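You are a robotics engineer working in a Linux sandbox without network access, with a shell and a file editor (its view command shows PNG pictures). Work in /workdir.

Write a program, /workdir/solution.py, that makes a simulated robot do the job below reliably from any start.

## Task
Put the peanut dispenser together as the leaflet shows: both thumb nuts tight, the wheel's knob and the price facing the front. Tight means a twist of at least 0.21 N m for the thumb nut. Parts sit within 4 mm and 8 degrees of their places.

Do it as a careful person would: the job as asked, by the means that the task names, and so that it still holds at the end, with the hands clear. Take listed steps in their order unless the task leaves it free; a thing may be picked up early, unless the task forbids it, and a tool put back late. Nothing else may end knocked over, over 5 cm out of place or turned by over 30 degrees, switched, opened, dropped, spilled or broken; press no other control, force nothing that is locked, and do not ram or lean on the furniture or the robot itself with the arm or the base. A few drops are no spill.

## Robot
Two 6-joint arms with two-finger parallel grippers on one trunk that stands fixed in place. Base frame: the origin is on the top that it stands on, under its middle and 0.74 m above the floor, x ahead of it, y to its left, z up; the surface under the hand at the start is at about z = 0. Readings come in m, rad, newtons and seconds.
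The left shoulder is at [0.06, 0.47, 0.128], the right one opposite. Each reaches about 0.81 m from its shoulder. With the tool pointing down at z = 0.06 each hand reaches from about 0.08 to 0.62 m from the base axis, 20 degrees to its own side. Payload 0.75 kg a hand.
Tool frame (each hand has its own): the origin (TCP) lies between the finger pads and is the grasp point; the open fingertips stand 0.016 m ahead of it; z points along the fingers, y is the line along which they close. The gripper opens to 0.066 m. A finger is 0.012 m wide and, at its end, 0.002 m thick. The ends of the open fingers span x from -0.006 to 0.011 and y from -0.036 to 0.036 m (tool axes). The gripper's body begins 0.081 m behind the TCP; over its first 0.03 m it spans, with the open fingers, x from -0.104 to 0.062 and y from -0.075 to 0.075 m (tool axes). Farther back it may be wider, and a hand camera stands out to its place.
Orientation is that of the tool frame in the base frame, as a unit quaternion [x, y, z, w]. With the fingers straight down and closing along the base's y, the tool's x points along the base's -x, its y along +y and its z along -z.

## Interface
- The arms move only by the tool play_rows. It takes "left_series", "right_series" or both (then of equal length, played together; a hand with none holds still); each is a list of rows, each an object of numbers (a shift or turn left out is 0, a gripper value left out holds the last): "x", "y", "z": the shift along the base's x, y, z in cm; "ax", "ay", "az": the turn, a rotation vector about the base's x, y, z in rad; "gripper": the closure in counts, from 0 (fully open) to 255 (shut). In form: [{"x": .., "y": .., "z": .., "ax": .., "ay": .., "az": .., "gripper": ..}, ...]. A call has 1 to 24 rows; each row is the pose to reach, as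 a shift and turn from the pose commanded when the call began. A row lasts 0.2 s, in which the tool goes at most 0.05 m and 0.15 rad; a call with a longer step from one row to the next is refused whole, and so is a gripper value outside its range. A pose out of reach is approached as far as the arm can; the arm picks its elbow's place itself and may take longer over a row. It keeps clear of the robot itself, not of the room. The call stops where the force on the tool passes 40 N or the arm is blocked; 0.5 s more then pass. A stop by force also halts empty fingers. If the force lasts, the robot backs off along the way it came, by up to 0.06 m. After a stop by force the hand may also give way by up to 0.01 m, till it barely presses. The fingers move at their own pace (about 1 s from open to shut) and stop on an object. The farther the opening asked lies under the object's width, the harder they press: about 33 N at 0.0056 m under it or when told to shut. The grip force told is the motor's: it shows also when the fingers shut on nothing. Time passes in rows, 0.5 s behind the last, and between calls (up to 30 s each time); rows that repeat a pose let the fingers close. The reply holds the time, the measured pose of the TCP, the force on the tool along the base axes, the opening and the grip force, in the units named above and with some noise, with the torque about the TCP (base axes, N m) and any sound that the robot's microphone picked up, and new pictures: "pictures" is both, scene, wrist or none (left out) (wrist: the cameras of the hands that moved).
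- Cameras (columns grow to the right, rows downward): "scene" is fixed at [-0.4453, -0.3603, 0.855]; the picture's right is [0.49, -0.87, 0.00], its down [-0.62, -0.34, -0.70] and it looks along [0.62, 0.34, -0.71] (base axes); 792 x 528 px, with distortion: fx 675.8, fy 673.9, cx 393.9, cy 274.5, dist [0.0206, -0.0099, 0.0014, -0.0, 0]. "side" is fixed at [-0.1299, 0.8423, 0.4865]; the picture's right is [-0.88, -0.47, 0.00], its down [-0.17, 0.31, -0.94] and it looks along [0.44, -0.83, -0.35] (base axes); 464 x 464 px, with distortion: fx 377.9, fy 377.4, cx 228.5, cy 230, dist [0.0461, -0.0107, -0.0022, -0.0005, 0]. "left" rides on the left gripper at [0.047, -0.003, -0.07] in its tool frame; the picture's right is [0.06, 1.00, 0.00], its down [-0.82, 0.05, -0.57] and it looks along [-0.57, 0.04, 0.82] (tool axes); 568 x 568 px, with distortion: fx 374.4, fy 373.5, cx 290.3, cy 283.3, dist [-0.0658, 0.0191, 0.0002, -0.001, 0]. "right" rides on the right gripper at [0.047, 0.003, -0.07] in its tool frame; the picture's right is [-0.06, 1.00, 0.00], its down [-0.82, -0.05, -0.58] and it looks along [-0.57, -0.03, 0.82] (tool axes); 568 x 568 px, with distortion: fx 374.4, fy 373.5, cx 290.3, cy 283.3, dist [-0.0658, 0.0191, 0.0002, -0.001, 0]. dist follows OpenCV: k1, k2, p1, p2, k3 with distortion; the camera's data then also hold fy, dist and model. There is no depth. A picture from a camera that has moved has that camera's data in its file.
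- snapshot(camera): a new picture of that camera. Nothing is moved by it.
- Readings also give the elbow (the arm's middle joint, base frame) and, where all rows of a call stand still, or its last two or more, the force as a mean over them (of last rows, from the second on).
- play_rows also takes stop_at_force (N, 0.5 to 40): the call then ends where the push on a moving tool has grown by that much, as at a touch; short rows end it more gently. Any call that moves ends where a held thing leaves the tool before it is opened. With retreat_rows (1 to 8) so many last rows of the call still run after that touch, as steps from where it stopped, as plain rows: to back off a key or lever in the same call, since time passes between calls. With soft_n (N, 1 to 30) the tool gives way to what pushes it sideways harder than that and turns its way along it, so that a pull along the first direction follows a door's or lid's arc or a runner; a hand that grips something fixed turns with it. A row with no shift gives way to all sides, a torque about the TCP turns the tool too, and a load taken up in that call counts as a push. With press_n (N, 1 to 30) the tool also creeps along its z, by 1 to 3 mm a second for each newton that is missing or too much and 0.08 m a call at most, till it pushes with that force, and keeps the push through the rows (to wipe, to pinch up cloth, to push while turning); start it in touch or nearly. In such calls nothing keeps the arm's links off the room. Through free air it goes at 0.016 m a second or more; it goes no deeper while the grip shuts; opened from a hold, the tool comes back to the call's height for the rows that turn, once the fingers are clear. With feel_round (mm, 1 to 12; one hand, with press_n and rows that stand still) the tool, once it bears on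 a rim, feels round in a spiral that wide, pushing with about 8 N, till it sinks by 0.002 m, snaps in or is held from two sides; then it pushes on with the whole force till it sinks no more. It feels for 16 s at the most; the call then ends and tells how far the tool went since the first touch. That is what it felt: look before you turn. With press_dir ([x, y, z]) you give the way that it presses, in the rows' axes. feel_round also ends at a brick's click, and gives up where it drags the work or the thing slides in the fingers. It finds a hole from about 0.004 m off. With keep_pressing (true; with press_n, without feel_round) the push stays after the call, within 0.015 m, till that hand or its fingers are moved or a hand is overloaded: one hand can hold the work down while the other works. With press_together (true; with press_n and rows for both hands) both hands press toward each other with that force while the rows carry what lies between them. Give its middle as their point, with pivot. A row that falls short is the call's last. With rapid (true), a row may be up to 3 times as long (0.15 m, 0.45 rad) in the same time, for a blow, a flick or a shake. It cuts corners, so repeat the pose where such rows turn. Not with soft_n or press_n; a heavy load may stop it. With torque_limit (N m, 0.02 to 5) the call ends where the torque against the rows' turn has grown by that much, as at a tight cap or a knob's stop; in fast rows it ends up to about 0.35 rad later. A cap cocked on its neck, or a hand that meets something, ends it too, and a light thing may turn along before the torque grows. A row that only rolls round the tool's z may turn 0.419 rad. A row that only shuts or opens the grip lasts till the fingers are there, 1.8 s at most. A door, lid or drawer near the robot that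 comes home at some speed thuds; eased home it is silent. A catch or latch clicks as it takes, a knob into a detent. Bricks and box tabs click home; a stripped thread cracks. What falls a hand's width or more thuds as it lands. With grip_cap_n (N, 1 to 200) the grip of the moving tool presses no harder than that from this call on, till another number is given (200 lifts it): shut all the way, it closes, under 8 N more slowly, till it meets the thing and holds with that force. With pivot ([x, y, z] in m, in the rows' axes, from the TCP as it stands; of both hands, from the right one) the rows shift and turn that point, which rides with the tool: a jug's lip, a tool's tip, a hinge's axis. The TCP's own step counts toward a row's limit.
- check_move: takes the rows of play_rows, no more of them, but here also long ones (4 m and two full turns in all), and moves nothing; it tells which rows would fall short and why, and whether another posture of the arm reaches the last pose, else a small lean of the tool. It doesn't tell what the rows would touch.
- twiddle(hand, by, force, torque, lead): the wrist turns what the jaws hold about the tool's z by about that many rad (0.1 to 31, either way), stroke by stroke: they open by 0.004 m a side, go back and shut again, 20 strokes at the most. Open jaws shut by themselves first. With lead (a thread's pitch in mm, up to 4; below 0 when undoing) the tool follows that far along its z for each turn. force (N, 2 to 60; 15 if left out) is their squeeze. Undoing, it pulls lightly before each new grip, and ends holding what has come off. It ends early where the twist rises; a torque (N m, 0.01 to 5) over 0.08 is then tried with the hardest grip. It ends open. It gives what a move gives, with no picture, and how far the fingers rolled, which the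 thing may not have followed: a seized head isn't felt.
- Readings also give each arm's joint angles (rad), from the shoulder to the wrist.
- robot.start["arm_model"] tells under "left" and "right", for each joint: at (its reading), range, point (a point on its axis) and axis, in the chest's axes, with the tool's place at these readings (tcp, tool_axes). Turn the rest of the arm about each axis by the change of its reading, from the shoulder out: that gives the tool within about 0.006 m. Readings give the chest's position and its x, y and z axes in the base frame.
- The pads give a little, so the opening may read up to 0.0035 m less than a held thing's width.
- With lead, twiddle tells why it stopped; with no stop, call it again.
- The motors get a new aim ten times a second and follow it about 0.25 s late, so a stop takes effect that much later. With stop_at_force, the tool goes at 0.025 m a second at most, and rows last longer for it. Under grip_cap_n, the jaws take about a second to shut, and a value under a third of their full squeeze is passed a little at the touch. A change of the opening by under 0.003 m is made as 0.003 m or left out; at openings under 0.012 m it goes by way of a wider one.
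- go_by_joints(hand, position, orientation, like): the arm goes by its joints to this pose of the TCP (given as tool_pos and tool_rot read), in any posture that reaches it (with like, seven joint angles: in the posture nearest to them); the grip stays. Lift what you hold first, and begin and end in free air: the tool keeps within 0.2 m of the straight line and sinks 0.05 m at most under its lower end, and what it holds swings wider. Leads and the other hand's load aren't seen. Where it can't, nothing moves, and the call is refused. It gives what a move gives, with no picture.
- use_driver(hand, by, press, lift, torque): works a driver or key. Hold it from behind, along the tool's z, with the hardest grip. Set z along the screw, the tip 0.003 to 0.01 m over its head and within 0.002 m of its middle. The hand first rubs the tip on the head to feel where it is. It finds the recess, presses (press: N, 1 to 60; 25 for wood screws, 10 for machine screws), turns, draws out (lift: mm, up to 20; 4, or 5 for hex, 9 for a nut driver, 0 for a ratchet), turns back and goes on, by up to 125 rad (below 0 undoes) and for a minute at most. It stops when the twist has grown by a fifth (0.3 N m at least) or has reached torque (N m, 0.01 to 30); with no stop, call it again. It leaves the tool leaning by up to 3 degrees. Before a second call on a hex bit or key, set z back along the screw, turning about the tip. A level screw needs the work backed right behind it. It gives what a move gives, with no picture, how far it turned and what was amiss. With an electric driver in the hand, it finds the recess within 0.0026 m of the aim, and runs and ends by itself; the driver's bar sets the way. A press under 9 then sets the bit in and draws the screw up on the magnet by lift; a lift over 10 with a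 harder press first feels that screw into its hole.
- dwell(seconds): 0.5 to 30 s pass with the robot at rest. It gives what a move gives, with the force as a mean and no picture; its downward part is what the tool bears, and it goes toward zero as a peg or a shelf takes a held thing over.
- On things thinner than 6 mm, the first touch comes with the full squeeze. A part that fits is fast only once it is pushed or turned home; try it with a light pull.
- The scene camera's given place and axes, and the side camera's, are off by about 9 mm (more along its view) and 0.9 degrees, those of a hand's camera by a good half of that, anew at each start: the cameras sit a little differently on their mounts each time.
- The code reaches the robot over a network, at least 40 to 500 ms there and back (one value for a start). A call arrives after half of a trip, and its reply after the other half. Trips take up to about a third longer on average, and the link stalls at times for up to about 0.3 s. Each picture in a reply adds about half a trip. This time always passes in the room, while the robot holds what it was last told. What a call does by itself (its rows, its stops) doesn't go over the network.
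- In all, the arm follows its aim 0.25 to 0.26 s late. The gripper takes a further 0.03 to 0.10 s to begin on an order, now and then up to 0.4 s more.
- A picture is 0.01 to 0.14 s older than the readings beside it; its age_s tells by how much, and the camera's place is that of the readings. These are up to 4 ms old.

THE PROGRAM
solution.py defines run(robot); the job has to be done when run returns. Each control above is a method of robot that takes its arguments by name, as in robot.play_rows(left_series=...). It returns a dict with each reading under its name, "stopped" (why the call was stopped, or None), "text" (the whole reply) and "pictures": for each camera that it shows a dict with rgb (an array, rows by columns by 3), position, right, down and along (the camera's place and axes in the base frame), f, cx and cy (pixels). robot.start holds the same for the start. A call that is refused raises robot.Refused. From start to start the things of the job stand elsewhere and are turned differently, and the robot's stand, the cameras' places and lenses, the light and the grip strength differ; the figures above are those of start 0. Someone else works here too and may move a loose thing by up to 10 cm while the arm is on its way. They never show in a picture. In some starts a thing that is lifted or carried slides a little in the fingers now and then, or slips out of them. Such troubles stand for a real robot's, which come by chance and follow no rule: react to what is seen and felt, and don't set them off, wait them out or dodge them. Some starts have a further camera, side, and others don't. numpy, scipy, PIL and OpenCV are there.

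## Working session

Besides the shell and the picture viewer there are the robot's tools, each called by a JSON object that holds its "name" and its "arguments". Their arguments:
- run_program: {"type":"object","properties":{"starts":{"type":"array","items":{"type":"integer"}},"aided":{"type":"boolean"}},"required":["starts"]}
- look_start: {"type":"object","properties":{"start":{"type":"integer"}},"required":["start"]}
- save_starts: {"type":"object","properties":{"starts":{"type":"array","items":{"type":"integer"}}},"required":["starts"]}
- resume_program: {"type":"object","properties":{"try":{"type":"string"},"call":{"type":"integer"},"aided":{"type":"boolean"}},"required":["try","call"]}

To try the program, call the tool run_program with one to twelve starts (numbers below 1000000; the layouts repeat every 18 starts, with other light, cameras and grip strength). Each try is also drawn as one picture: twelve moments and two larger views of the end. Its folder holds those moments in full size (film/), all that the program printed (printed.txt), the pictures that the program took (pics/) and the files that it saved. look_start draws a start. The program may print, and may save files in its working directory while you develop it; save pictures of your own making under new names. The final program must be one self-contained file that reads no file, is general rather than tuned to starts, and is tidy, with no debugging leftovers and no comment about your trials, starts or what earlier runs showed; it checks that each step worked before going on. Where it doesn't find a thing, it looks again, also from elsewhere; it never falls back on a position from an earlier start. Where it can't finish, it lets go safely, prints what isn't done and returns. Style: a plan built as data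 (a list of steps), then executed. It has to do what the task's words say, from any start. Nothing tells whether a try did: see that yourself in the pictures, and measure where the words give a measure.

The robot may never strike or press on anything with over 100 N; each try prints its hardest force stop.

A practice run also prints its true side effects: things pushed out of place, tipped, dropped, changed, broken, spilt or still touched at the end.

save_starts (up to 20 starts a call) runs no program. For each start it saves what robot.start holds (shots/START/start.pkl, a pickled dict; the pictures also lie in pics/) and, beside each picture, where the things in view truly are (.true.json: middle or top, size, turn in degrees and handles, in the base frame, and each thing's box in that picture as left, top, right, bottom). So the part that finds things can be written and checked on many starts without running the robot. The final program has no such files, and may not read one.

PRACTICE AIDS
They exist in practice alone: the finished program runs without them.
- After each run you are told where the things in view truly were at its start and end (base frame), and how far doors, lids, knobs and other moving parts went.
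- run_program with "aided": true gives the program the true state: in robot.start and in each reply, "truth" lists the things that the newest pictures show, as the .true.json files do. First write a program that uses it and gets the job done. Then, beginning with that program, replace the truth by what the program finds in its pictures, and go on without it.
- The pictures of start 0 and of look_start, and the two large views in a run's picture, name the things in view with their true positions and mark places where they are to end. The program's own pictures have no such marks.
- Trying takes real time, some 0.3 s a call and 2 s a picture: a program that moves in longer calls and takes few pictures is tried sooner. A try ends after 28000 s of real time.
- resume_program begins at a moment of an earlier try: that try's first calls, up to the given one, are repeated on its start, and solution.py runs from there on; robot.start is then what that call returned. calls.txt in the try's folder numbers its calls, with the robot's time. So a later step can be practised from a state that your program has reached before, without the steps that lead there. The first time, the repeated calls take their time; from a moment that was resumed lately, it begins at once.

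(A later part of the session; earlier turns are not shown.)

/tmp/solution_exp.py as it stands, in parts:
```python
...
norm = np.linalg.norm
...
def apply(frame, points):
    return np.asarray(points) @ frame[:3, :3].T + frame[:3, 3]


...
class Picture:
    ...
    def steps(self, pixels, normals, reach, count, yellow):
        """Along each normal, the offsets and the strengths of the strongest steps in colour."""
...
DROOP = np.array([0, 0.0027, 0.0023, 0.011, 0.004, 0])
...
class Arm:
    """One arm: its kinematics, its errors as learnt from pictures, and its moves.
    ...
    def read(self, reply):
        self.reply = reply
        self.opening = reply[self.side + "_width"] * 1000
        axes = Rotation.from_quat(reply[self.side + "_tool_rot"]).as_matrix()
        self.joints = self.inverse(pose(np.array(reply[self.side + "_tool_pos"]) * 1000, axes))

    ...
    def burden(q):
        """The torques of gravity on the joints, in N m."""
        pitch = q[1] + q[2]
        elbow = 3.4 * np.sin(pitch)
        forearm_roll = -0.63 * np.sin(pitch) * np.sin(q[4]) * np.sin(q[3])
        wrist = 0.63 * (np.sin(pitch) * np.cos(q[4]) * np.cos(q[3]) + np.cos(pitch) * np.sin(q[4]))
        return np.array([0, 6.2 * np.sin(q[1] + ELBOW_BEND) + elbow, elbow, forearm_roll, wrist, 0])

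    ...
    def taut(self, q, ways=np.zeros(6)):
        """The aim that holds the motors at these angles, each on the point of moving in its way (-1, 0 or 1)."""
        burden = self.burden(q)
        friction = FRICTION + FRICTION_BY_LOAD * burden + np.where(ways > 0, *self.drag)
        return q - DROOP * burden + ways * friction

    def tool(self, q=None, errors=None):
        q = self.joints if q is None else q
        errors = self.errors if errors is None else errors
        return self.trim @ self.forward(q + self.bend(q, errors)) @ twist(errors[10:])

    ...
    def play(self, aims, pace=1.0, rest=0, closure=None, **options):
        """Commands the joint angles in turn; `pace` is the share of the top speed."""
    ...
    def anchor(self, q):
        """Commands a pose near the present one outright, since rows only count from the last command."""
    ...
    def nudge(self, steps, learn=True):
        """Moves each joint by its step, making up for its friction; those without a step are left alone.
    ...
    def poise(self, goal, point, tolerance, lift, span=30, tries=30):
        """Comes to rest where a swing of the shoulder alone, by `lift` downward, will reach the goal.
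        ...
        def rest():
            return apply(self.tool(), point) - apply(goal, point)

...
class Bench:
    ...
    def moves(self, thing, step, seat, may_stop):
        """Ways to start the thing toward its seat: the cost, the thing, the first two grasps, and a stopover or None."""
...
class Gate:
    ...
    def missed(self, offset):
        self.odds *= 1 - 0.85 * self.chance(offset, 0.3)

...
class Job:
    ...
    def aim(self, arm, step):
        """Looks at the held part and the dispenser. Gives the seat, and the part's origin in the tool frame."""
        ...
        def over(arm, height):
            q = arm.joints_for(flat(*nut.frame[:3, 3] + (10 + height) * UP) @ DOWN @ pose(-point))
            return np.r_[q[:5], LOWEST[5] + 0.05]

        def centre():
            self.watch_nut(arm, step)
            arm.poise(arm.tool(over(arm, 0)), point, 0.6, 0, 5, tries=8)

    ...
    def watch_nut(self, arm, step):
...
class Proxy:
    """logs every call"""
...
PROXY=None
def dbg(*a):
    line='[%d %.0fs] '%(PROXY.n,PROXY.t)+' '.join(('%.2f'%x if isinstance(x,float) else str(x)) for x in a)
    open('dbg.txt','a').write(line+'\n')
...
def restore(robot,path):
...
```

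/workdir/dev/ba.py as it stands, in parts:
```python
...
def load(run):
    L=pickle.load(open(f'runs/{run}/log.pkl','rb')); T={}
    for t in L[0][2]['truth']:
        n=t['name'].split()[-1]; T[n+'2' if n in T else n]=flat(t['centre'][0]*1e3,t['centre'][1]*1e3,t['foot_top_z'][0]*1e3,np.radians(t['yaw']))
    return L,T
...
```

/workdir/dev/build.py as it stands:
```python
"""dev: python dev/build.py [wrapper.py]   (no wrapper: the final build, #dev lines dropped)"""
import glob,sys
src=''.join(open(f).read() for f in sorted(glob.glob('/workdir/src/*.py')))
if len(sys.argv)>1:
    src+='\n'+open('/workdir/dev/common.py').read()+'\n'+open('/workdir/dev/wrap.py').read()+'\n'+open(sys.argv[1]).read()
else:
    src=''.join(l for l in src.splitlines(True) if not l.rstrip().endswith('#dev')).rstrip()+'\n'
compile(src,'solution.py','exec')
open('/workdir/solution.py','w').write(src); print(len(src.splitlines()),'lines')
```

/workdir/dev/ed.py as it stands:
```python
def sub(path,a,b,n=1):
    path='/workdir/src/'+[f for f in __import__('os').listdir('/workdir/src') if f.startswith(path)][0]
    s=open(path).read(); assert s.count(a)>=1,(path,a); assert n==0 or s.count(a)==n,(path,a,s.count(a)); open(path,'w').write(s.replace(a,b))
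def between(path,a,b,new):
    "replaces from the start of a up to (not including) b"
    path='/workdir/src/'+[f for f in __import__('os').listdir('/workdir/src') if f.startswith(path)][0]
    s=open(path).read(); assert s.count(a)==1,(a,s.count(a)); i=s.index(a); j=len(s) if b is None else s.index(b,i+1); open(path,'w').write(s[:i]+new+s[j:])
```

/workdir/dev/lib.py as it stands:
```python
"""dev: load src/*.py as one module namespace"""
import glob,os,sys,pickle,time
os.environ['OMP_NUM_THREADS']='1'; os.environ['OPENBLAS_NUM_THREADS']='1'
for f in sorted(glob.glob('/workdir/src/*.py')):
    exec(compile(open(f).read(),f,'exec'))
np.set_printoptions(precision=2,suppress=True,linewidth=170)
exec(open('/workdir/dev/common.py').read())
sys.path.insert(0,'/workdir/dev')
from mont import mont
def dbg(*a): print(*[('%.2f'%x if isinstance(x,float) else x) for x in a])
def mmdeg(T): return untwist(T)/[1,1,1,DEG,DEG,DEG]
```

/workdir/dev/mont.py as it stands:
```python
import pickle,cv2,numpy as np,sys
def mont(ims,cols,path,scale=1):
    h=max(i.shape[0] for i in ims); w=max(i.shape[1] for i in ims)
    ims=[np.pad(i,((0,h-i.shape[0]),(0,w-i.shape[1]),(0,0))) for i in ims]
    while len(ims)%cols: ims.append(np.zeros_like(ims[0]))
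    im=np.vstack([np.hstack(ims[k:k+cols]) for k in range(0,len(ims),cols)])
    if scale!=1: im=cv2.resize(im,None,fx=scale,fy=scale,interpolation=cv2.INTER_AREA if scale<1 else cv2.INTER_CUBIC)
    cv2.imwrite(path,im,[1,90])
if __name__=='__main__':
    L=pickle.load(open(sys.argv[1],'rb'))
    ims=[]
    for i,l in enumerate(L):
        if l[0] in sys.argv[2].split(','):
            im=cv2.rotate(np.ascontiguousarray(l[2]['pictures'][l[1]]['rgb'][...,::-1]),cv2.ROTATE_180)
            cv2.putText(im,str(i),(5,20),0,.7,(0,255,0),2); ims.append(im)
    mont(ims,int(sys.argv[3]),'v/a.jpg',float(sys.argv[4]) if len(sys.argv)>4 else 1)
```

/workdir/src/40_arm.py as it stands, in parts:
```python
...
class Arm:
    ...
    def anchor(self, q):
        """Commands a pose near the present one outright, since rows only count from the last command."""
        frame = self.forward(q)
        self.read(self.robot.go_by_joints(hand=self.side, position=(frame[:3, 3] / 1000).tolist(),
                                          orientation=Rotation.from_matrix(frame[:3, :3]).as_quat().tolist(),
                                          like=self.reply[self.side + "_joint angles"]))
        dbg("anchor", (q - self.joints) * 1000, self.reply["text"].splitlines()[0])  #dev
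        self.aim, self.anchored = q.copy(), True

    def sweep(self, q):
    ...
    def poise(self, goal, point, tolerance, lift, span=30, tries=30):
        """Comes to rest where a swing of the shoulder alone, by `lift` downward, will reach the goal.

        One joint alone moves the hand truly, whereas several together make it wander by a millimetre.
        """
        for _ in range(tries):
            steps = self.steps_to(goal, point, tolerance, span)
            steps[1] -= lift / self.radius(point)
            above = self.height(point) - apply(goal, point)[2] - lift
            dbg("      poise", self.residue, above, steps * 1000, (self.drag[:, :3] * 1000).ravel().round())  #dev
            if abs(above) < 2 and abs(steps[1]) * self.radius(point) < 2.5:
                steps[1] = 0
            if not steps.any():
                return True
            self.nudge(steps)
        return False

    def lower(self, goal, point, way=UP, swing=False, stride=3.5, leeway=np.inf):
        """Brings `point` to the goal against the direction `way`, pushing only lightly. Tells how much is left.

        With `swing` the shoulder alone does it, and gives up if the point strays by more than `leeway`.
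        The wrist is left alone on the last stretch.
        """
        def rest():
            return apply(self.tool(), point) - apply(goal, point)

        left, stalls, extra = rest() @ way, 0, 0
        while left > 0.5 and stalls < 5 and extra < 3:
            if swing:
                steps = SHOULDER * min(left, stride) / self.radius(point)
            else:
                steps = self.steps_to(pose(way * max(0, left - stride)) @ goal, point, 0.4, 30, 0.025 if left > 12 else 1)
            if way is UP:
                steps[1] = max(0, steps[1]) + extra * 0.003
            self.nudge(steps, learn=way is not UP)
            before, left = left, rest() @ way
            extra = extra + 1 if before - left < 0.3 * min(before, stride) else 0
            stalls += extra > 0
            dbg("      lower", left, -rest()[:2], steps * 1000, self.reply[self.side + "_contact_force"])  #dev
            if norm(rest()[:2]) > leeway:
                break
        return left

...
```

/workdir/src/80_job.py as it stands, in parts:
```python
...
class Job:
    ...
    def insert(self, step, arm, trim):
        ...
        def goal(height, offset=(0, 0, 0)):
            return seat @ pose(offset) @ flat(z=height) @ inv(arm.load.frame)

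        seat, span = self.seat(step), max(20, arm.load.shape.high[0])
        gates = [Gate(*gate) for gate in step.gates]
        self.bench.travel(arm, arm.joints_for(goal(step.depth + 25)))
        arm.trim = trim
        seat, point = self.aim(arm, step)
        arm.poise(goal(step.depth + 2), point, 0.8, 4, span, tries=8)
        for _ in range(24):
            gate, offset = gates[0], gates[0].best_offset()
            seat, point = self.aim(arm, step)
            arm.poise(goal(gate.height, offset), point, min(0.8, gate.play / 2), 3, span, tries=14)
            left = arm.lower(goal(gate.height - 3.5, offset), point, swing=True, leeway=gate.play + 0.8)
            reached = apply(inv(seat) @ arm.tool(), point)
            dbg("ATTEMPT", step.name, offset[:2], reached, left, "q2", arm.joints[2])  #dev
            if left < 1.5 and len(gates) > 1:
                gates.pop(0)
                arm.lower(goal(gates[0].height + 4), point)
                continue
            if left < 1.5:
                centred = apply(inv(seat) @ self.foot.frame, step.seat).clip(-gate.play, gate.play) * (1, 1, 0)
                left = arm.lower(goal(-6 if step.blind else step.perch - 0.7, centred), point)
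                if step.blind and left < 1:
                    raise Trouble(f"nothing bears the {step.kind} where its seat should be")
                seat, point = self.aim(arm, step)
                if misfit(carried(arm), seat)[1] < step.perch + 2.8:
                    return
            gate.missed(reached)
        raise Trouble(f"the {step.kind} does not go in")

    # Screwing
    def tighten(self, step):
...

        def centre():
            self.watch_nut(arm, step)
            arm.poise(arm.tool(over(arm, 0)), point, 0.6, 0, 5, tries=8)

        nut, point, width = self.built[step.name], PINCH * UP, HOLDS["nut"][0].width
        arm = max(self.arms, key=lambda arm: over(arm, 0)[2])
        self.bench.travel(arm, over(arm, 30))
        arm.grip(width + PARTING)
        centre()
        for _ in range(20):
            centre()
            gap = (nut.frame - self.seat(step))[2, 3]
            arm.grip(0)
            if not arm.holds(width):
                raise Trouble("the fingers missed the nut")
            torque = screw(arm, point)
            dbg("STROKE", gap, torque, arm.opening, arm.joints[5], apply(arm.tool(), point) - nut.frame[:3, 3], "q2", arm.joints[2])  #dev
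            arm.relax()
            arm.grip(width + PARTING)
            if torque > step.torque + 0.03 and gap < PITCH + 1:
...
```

View /workdir/v/a.jpg

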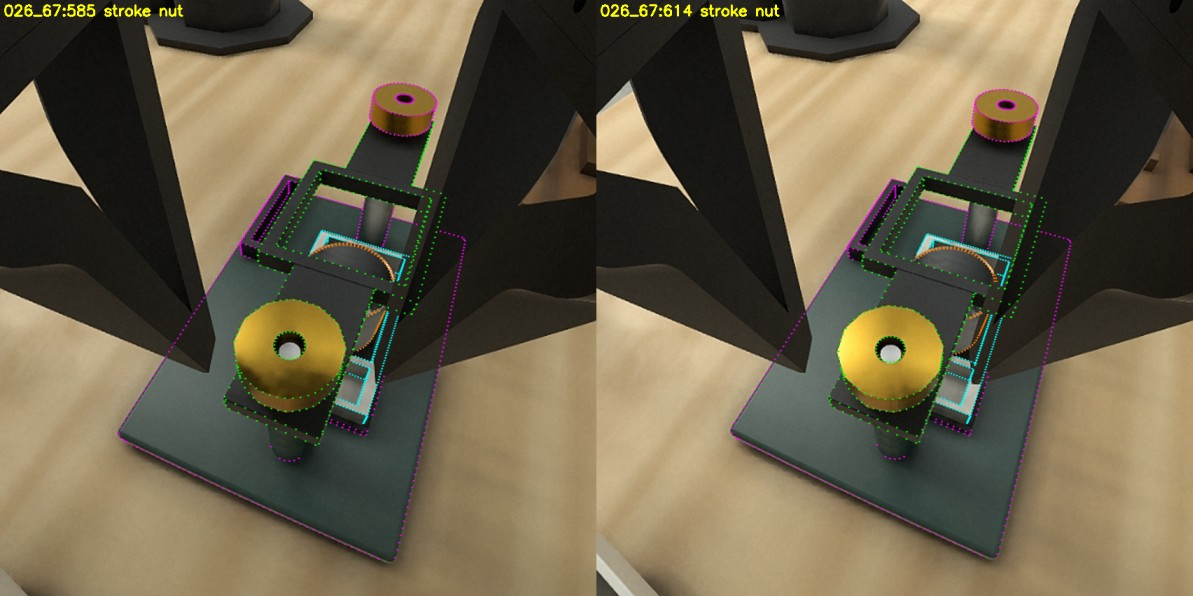

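```bash
cd /workdir && cat > /tmp/e.py <<'EOF'
exec(open('dev/ed.py').read())
sub('80', '''        arm.poise(goal(step.depth + 2), point, 0.8, 4, span, tries=8)
        for _ in range(24):''', '''        arm.poise(goal(step.depth + 2), point, 0.8, 4, span, tries=8)
        lift = 4.5
        for _ in range(24):''')
sub('80', "min(0.8, gate.play / 2), 3, span, tries=14)", "min(0.8, gate.play / 2), lift, span, tries=14)")
sub('80', '''            gate.missed(reached)
''', '''            gate.missed(reached)
            lift = 4.5 + np.clip(reached[2] - gate.height, 0, 3)
''')
sub('40', "if norm(rest()[:2]) > leeway:", "if norm(rest()[:2]) > leeway + max(0, left - stride) / 3:")
sub('40', '''        self.aim, self.anchored = q.copy(), True
''', '''        self.aim, self.anchored, self.drag = q.copy(), True, np.zeros((2, 6))
''')
sub('80', '''        def centre():
            self.watch_nut(arm, step)
            arm.poise(arm.tool(over(arm, 0)), point, 0.6, 0, 5, tries=8)
''', '''        def centre():
            self.watch_nut(arm, step)
            goal = arm.tool(over(arm, 0))
            arm.poise(goal, point, 0.6, 0, 5, tries=8)
            return norm(apply(arm.tool() - goal, point) * (1, 1, 0.6)) < 3
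''')
sub('80', '''        for _ in range(20):
            centre()
''', '''        for _ in range(24):
            if not centre():
                dbg("OFF CENTRE")  #dev
                arm.anchor(arm.taut(arm.joints))
                continue
''')
EOF
python /tmp/e.py; cat > dev/w_anchor.py <<'EOF'

def run(robot):
    global PROXY
    robot=PROXY=Proxy(robot)
    try:
        job=restore(robot,'/workdir/runs/026_start67/ck5.pkl'); arm=job.arms[0]
        arm.read(robot.start); arm.aim=np.array([m for m in pickle.load(open('/workdir/runs/026_start67/moves.pkl','rb')) if m[0]==613][0][4][-1])
        def show(t): print(t,arm.joints,(arm.taut(arm.joints)-arm.aim)*1000,arm.reply['left_contact_force'])
        show('start')
        arm.play([arm.aim],rest=3); show('rest')
        for k in range(4):
            arm.anchor(arm.taut(arm.joints)); show('anchor')
            q=np.array([-1.05,0.69,0.825,0.008,1.546,-2.93])
            arm.play([arm.taut(q)],0.4,rest=2); show('back')
            arm.play([arm.aim],rest=3); show('rest')
            for pace in (1,0.5):
                arm.play([np.r_[arm.aim[:5],2.4]],pace,rest=1); show('roll on')
                arm.play([np.r_[arm.aim[:5],-2.93]],pace,rest=1); show('roll back')
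            r=arm.robot.go_by_joints
            arm.anchor(np.r_[arm.taut(q)[:5],-1]); show('joint roll')
            arm.anchor(np.r_[arm.taut(q)[:5],-2.93]); show('joint roll back')
    except Exception as e:
        import traceback; print(traceback.format_exc())
EOF
python dev/build.py dev/w_anchor.py
```

```text
2169 lines
```

{"name": "resume_program", "arguments": {"try": "026_start67", "call": 613}}

```text
start 67: the program ran to its end; ended at 1483 s after 69 calls; force stops 0; side effects: none; picture: runs/028_start67/film.png
truly, at the start (base frame, m): catch dish middle [0.24, 0.3, 0.009], turned -135.0 degrees; measuring cup middle [0.132, 0.101, 0.02], turned -96.0 degrees; dispenser bridge middle [0.424, 0.333, 0.022], turned -92.0 degrees; price plate middle [0.494, 0.33, 0.03], turned -92.0 degrees; dispenser spout middle [0.265, -0.121, 0.021], turned -100.0 degrees; wheel housing middle [0.152, -0.294, 0.025], turned 3.0 degrees; paddle wheel middle [0.414, -0.101, 0.017], turned -58.0 degrees; clear hopper middle [0.438, -0.267, 0.054], turned -48.0 degrees; hopper lid middle [0.32, -0.346, 0.017], turned -80.0 degrees; thumb nut middle [0.202, 0.091, 0.008], turned -70.0 degrees; thumb nut middle [0.173, 0.001, 0.008], turned -1.0 degrees; dispenser foot middle [0.33, 0.07, 0.054], turned -90.0 degrees; drying board middle [0.447, 0.332, 0.009], turned -92.0 degrees; peanut case middle [0.605, -0.26, 0.065], turned -95.0 degrees
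truly, at the end (base frame, m): catch dish middle [0.341, 0.069, 0.023], turned -90.0 degrees; measuring cup middle [0.341, 0.07, 0.038], turned -27.0 degrees; dispenser bridge middle [0.341, 0.069, 0.092], turned -90.0 degrees; price plate middle [0.494, 0.33, 0.03], turned -92.0 degrees; dispenser spout middle [0.265, -0.121, 0.021], turned -100.0 degrees; wheel housing middle [0.152, -0.294, 0.025], turned 3.0 degrees; paddle wheel middle [0.414, -0.101, 0.017], turned -58.0 degrees; clear hopper middle [0.438, -0.267, 0.054], turned -48.0 degrees; hopper lid middle [0.32, -0.346, 0.017], turned -80.0 degrees; thumb nut middle [0.34, 0.14, 0.103], turned -164.0 degrees; thumb nut middle [0.34, 0.0, 0.104], turned 26.0 degrees; dispenser foot middle [0.33, 0.07, 0.054], turned -90.0 degrees; drying board middle [0.447, 0.332, 0.009], turned -92.0 degrees; peanut case middle [0.605, -0.26, 0.065], turned -95.0 degrees
-2.34  0.33] [1.1, -3.0, 1.1]
roll on [-1.05  0.68  0.82  0.01  1.55  2.4 ] [ 0.95 -5.11 -4.66 -1.34  5.78 -3.98] [-1.1, 2.5, 0.2]
roll back [-1.05  0.69  0.83  0.01  1.55 -2.93] [ 1.13 -4.62  1.21 -0.96  4.06  2.26] [-4.6, 8.5, -4.3]
roll on [-1.05  0.69  0.83  0.01  1.55  2.4 ] [ 0.58 -4.72  2.9  -0.06 -0.6  -4.38] [-4.9, 8.8, -3.7]
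roll back [-1.05  0.69  0.82  0.01  1.55 -2.93] [-0.68 -1.91 -4.79 -1.06  2.79  1.64] [0.6, -0.9, 0.2]
joint roll [-1.05  0.68  0.83  0.01  1.55 -1.  ] [-0.52 -5.71  1.24 -1.12  3.79 -2.35] [-5.3, 9.8, -2.9]
joint roll back [-1.05  0.69  0.82  0.01  1.55 -2.93] [-0.52 -2.26 -1.85  0.81  1.09  0.64] [-3.0, 5.8, -2.9]
anchor [-1.05  0.69  0.82  0.01  1.55 -2.93] [ 0.05 -2.06 -0.29 -0.    2.36  0.07] [-4.2, 8.2, -4.0]
back [-1.05  0.69  0.83  0.01  1.54 -2.93] [-0.41 -4.31  5.52  0.8  -4.22  0.71] [4.5, -6.9, 2.9]
rest [-1.05  0.69  0.83  0.01  1.54 -2.93] [-0.34 -4.83  6.46  0.87 -4.67 -0.85] [4.5, -6.6, 1.8]
roll on [-1.05  0.68  0.83  0.01  1.55  2.4 ] [ 0.14 -6.73  0.6  -1.27  2.16 -4.82] [-1.1, 0.2, -0.2]
roll back [-1.05  0.68  0.82  0.01  1.55 -2.93] [ 1.75 -6.09 -2.9  -1.26  5.11  4.09] [-4.9, 7.0, -2.9]
roll on [-1.05  0.69  0.82  0.01  1.55  2.39] [ 0.64 -4.74 -1.74  0.02  4.05 -6.26] [1.0, -0.3, -0.9]
roll back [-1.05  0.68  0.83  0.01  1.54 -2.93] [ 0.75 -5.48  3.44 -0.24 -3.65  0.25] [-4.7, 9.9, -4.8]
joint roll [-1.05  0.68  0.82  0.01  1.55 -1.  ] [-0.77 -5.1  -3.96  1.38  4.61 -4.52] [-1.2, 2.8, 0.1]
joint roll back [-1.05  0.68  0.83  0.01  1.54 -2.93] [-0.83 -5.23  4.62  1.5  -4.32  4.28] [0.5, -1.4, 0.5]
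anchor [-1.05  0.68  0.83  0.01  1.54 -2.93] [ 0.61 -1.47  1.03 -1.89 -0.36  0.59] [-5.5, 7.7, -4.3]
back [-1.05  0.69  0.82  0.01  1.55 -2.93] [-0.36 -3.87 -0.28  0.68  1.11  3.59] [-1.5, 1.8, -0.8]
rest [-1.05  0.68  0.83  0.01  1.54 -2.92] [ 0.19 -6.5   3.96 -0.43 -3.19  5.29] [-1.1, 0.6, -1.5]
roll on [-1.05  0.68  0.82  0.01  1.55  2.39] [-0.19 -5.2  -2.24  2.83  5.35 -5.04] [-0.6, -0.6, 0.9]
roll back [-1.05  0.68  0.83  0.01  1.54 -2.93] [-0.15 -6.31  6.39  0.41 -7.65  4.93] [3.7, -8.1, 2.4]
roll on [-1.05  0.69  0.82  0.01  1.55  2.39] [ 0.58 -3.75 -1.19  0.11  2.5  -8.3 ] [2.2, -2.4, 0.1]
roll back [-1.05  0.69  0.84  0.01  1.54 -2.93] [ 1.08 -4.34 10.71 -0.88 -5.77  0.53] [-3.9, 5.1, -3.7]
joint roll [-1.05  0.68  0.83  0.01  1.55 -1.  ] [ 0.01 -6.13  2.15 -0.49  0.55 -1.81] [-3.8, 5.7, -1.2]
joint roll back [-1.05  0.69  0.82  0.01  1.54 -2.92] [ 0.35 -4.15 -1.4   1.05 -3.9   8.28] [3.9, -7.9, 3.4]
```

```bash
cd /workdir && python dev/build.py; head -30 runs/028_start67/printed.txt
```

```text
2011 lines
start [-1.04  0.74  0.74 -0.02  1.6  -2.94] [  8.56  33.88 -80.35 -25.93  57.11  -9.18] [11.3, -17.1, 2.1]
rest [-1.04  0.74  0.74 -0.02  1.6  -2.94] [  9.32  32.49 -78.74 -27.81  56.1   -8.52] [10.6, -16.8, 2.3]
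anchor [-1.04  0.74  0.75 -0.02  1.59 -2.94] [ -0.29   0.64  11.12   1.86 -10.97   0.02] [8.3, -14.7, 3.4]
back [-1.04  0.71  0.81  0.    1.55 -2.93] [  5.66  19.29 -10.82  -6.83   4.7    2.26] [10.5, -17.1, 1.4]
rest [-1.04  0.71  0.82  0.    1.55 -2.93] [ 5.97 15.68 -5.12 -7.88  0.01  2.56] [9.4, -16.1, 2.5]
roll on [-1.05  0.7   0.82  0.01  1.55  2.39] [ 1.24  6.23 -5.97  0.59  4.38 -5.68] [4.4, -9.8, 1.6]
roll back [-1.05  0.69  0.83  0.01  1.54 -2.93] [ 1.41  4.42  1.61 -0.71 -1.06  0.88] [-2.9, 4.0, -5.3]
roll on [-1.05  0.69  0.83  0.01  1.55  2.4 ] [ 0.99 -1.1   2.11  0.85  0.89 -3.96] [-3.9, 7.6, -4.1]
roll back [-1.05  0.69  0.83  0.01  1.54 -2.93] [ 0.56 -2.61  1.79  0.72 -2.2   1.69] [3.6, -6.1, 0.5]
joint roll [-1.05  0.69  0.83  0.01  1.55 -1.  ] [ 1.05 -3.32  0.18 -0.13  4.15 -2.76] [-1.2, 4.4, -1.3]
joint roll back [-1.05  0.69  0.82  0.01  1.55 -2.93] [ 0.17 -0.59 -3.54  0.83  1.04 -0.29] [5.0, -8.4, 3.3]
anchor [-1.05  0.69  0.82  0.01  1.55 -2.93] [ 0.23 -2.7  -2.12 -0.02  4.85  0.28] [-5.1, 9.4, -3.6]
back [-1.05  0.69  0.83  0.01  1.54 -2.93] [ 0.82 -4.66  1.3  -0.25 -2.34  0.33] [1.5, -3.3, 0.9]
rest [-1.05  0.69  0.83  0.01  1.54 -2.93] [ 0.82 -4.66  1.3  -0.25 -2.34  0.33] [1.1, -3.0, 1.1]
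roll on [-1.05  0.68  0.82  0.01  1.55  2.4 ] [ 0.95 -5.11 -4.66 -1.34  5.78 -3.98] [-1.1, 2.5, 0.2]
roll back [-1.05  0.69  0.83  0.01  1.55 -2.93] [ 1.13 -4.62  1.21 -0.96  4.06  2.26] [-4.6, 8.5, -4.3]
roll on [-1.05  0.69  0.83  0.01  1.55  2.4 ] [ 0.58 -4.72  2.9  -0.06 -0.6  -4.38] [-4.9, 8.8, -3.7]
roll back [-1.05  0.69  0.82  0.01  1.55 -2.93] [-0.68 -1.91 -4.79 -1.06  2.79  1.64] [0.6, -0.9, 0.2]
joint roll [-1.05  0.68  0.83  0.01  1.55 -1.  ] [-0.52 -5.71  1.24 -1.12  3.79 -2.35] [-5.3, 9.8, -2.9]
joint roll back [-1.05  0.69  0.82  0.01  1.55 -2.93] [-0.52 -2.26 -1.85  0.81  1.09  0.64] [-3.0, 5.8, -2.9]
anchor [-1.05  0.69  0.82  0.01  1.55 -2.93] [ 0.05 -2.06 -0.29 -0.    2.36  0.07] [-4.2, 8.2, -4.0]
back [-1.05  0.69  0.83  0.01  1.54 -2.93] [-0.41 -4.31  5.52  0.8  -4.22  0.71] [4.5, -6.9, 2.9]
rest [-1.05  0.69  0.83  0.01  1.54 -2.93] [-0.34 -4.83  6.46  0.87 -4.67 -0.85] [4.5, -6.6, 1.8]
roll on [-1.05  0.68  0.83  0.01  1.55  2.4 ] [ 0.14 -6.73  0.6  -1.27  2.16 -4.82] [-1.1, 0.2, -0.2]
roll back [-1.05  0.68  0.82  0.01  1.55 -2.93] [ 1.75 -6.09 -2.9  -1.26  5.11  4.09] [-4.9, 7.0, -2.9]
roll on [-1.05  0.69  0.82  0.01  1.55  2.39] [ 0.64 -4.74 -1.74  0.02  4.05 -6.26] [1.0, -0.3, -0.9]
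roll back [-1.05  0.68  0.83  0.01  1.54 -2.93] [ 0.75 -5.48  3.44 -0.24 -3.65  0.25] [-4.7, 9.9, -4.8]
joint roll [-1.05  0.68  0.82  0.01  1.55 -1.  ] [-0.77 -5.1  -3.96  1.38  4.61 -4.52] [-1.2, 2.8, 0.1]
joint roll back [-1.05  0.68  0.83  0.01  1.54 -2.93] [-0.83 -5.23  4.62  1.5  -4.32  4.28] [0.5, -1.4, 0.5]
anchor [-1.05  0.68  0.83  0.01  1.54 -2.93] [ 0.61 -1.47  1.03 -1.89 -0.36  0.59] [-5.5, 7.7, -4.3]
```

```bash
cd /workdir && cat > /tmp/t.py <<'EOF'
exec(open('/workdir/dev/lib.py').read())
import re
for d in sorted(glob.glob('/workdir/runs/02[136]_start*')):
    mv=pickle.load(open(d+'/moves.pkl','rb')); txt=open(d+'/dbg.txt').read()
    po={int(x)+1 for x in re.findall(r'\[(\d+) \d+s\]\s+poise',txt)}
    out=[]
    for m in mv:
        if m[0] in po:
            e=(m[4][-1]-(m[5]-DROOP*Arm.burden(m[5])))[:3]
            if abs(e).max()>0.03: out.append((m[0],(e*1000).round().astype(int).tolist(),round(m[5][2],1),m[6]))
    if out: print(d[-11:],len(out),out[:4])
EOF
python /tmp/t.py | cut -c1-220 | sed 's/np.float64//g'
```

```text
021_start48 105 [(631, [31, 15, 27], (1.7), None), (632, [33, 15, 27], (1.7), None), (633, [33, 15, 27], (1.7), None), (634, [33, 15, 27], (1.7), None)]
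023_start57 3 [(918, [-38, 25, 8], (1.6), 'wheel'), (919, [-45, 25, 5], (1.6), 'wheel'), (920, [-43, 26, 3], (1.6), 'wheel')]
026_start62 1 [(607, [6, -2, 30], (1.5), None)]
026_start67 8 [(615, [-12, -19, 83], (0.7), None), (616, [-12, -21, 86], (0.8), None), (617, [-13, -30, 70], (0.8), None), (618, [-12, -19, 55], (0.8), None)]
026_start70 23 [(836, [21, 31, 25], (1.8), 'plate'), (837, [21, 31, 24], (1.8), 'plate'), (838, [21, 32, 22], (1.8), 'plate'), (839, [20, 31, 24], (1.8), 'plate')]
026_start71 2 [(1011, [7, 31, 18], (1.1), 'hopper'), (1012, [-8, 32, 21], (1.1), 'hopper')]
```

```bash
cd /workdir && cat > /tmp/e.py <<'EOF'
exec(open('dev/ed.py').read())
sub('80', '''                arm.anchor(arm.taut(arm.joints))
''', '')
sub('40', '''            self.nudge(steps)
        return False
''', '''            self.nudge(steps)
            if abs(self.aim - self.taut(self.joints))[:3].max() > 0.04:
                self.anchor(self.taut(self.joints))
''')
sub('40', '''            if not steps.any():
                return True
''', '''            if not steps.any():
                break
''')
sub('40', '''        One joint alone moves the hand truly, whereas several together make it wander by a millimetre.
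''', '''        One joint alone moves the hand truly, whereas several together make it wander by a millimetre.
        If the joints stay far off their aim, the commanded pose has strayed and is set anew.
''')
EOF
python /tmp/e.py; grep -n "poise(" src/*.py; cat dev/w_fall.py; grep -h "TROUBLE" runs/021_start*/dbg.txt runs/026_start*/dbg.txt | sed 's/^\[[0-9 s]*\] //' | cut -c1-110 | sort | uniq -c | sort -rn
```

```text
src/40_arm.py:227:    def poise(self, goal, point, tolerance, lift, span=30, tries=30):
src/80_job.py:300:            arm.poise(goal(clear), PINCH, 0.8, 3, tries=8)
src/80_job.py:303:        arm.poise(goal(), PINCH, 0.6, 3, tries=6)
src/80_job.py:332:        arm.poise(raised(goal, 6), point, 2, 3, tries=4)
src/80_job.py:404:        arm.poise(goal(step.depth + 2), point, 0.8, 4, span, tries=8)
src/80_job.py:409:            arm.poise(goal(gate.height, offset), point, min(0.8, gate.play / 2), lift, span, tries=14)
src/80_job.py:440:            arm.poise(goal, point, 0.6, 0, 5, tries=8)
# dev experiment: the whole job, with three parts let fall on purpose
rng=np.random.default_rng(int(time.time()*1000)%100000)
FALLS=set(rng.choice(['cup','nut','spout','housing','wheel','hopper','lid','dish','bridge','hopper','spout'],3,replace=False).tolist())
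plain_sweep=Arm.sweep
def sweep(self,q):
    far=norm((self.tool(q)-self.tool())[:3,3])
    if self.load and self.load.kind in FALLS and far>40:
        FALLS.discard(self.load.kind)
        share=min(1,rng.uniform(15,60)/far) if rng.random()<0.75 else rng.uniform(0.2,0.8)
        self.play([self.aim+(q-self.aim)*share],0.5,closure=0,rest=2)
        dbg('FELL',self.load.kind,carried(self).frame[:3,3])
        raise Stop('let fall')
    plain_sweep(self,q)
Arm.sweep=sweep
RESUME=None
real_run=run
def run(robot):
    global PROXY, Job
    robot=PROXY=Proxy(robot)
    try:
        if RESUME:
            job=restore(robot,RESUME); job.survey=lambda:None; Job=lambda robot:job
        real_run(robot)
        dbg('END','real %.0fs'%(time.time()-robot.t0),'cpu %.0fs'%time.process_time())
    except Exception as e:
        import traceback; dbg(traceback.format_exc()); print('CRASHED',repr(e))
    finally: robot.save()
      5 TROUBLE the left arm has no clear way
      3 TROUBLE the nut does not get tight
      2 TROUBLE the wheel is not where it was
      2 TROUBLE the nut is not where it was
      2 TROUBLE the dish is not where it was
      1 TROUBLE the right arm stopped: stopped in row 4 (right hand): the held thing left the tool; the commanded pose
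      1 TROUBLE the plate has shifted too far in the fingers
      1 TROUBLE the nut does not show on its stud
      1 TROUBLE the left arm stopped: stopped in row 2 (left hand): the held thing left the tool; the commanded pose i
      1 TROUBLE the hopper does not go in
      1 TROUBLE the fingers missed the nut
      1 TROUBLE not in its seat: the right nut
```

```bash
cd /workdir && cat > /tmp/e.py <<'EOF'
exec(open('dev/ed.py').read())
sub('40', "span=30, tries=30):", "span=30, tries=8):")
sub('80', ", tries=8)", ")", 0)
EOF
python /tmp/e.py; cp -r src backup/src_029; python dev/build.py dev/w_main.py
```

```text
2160 lines
```

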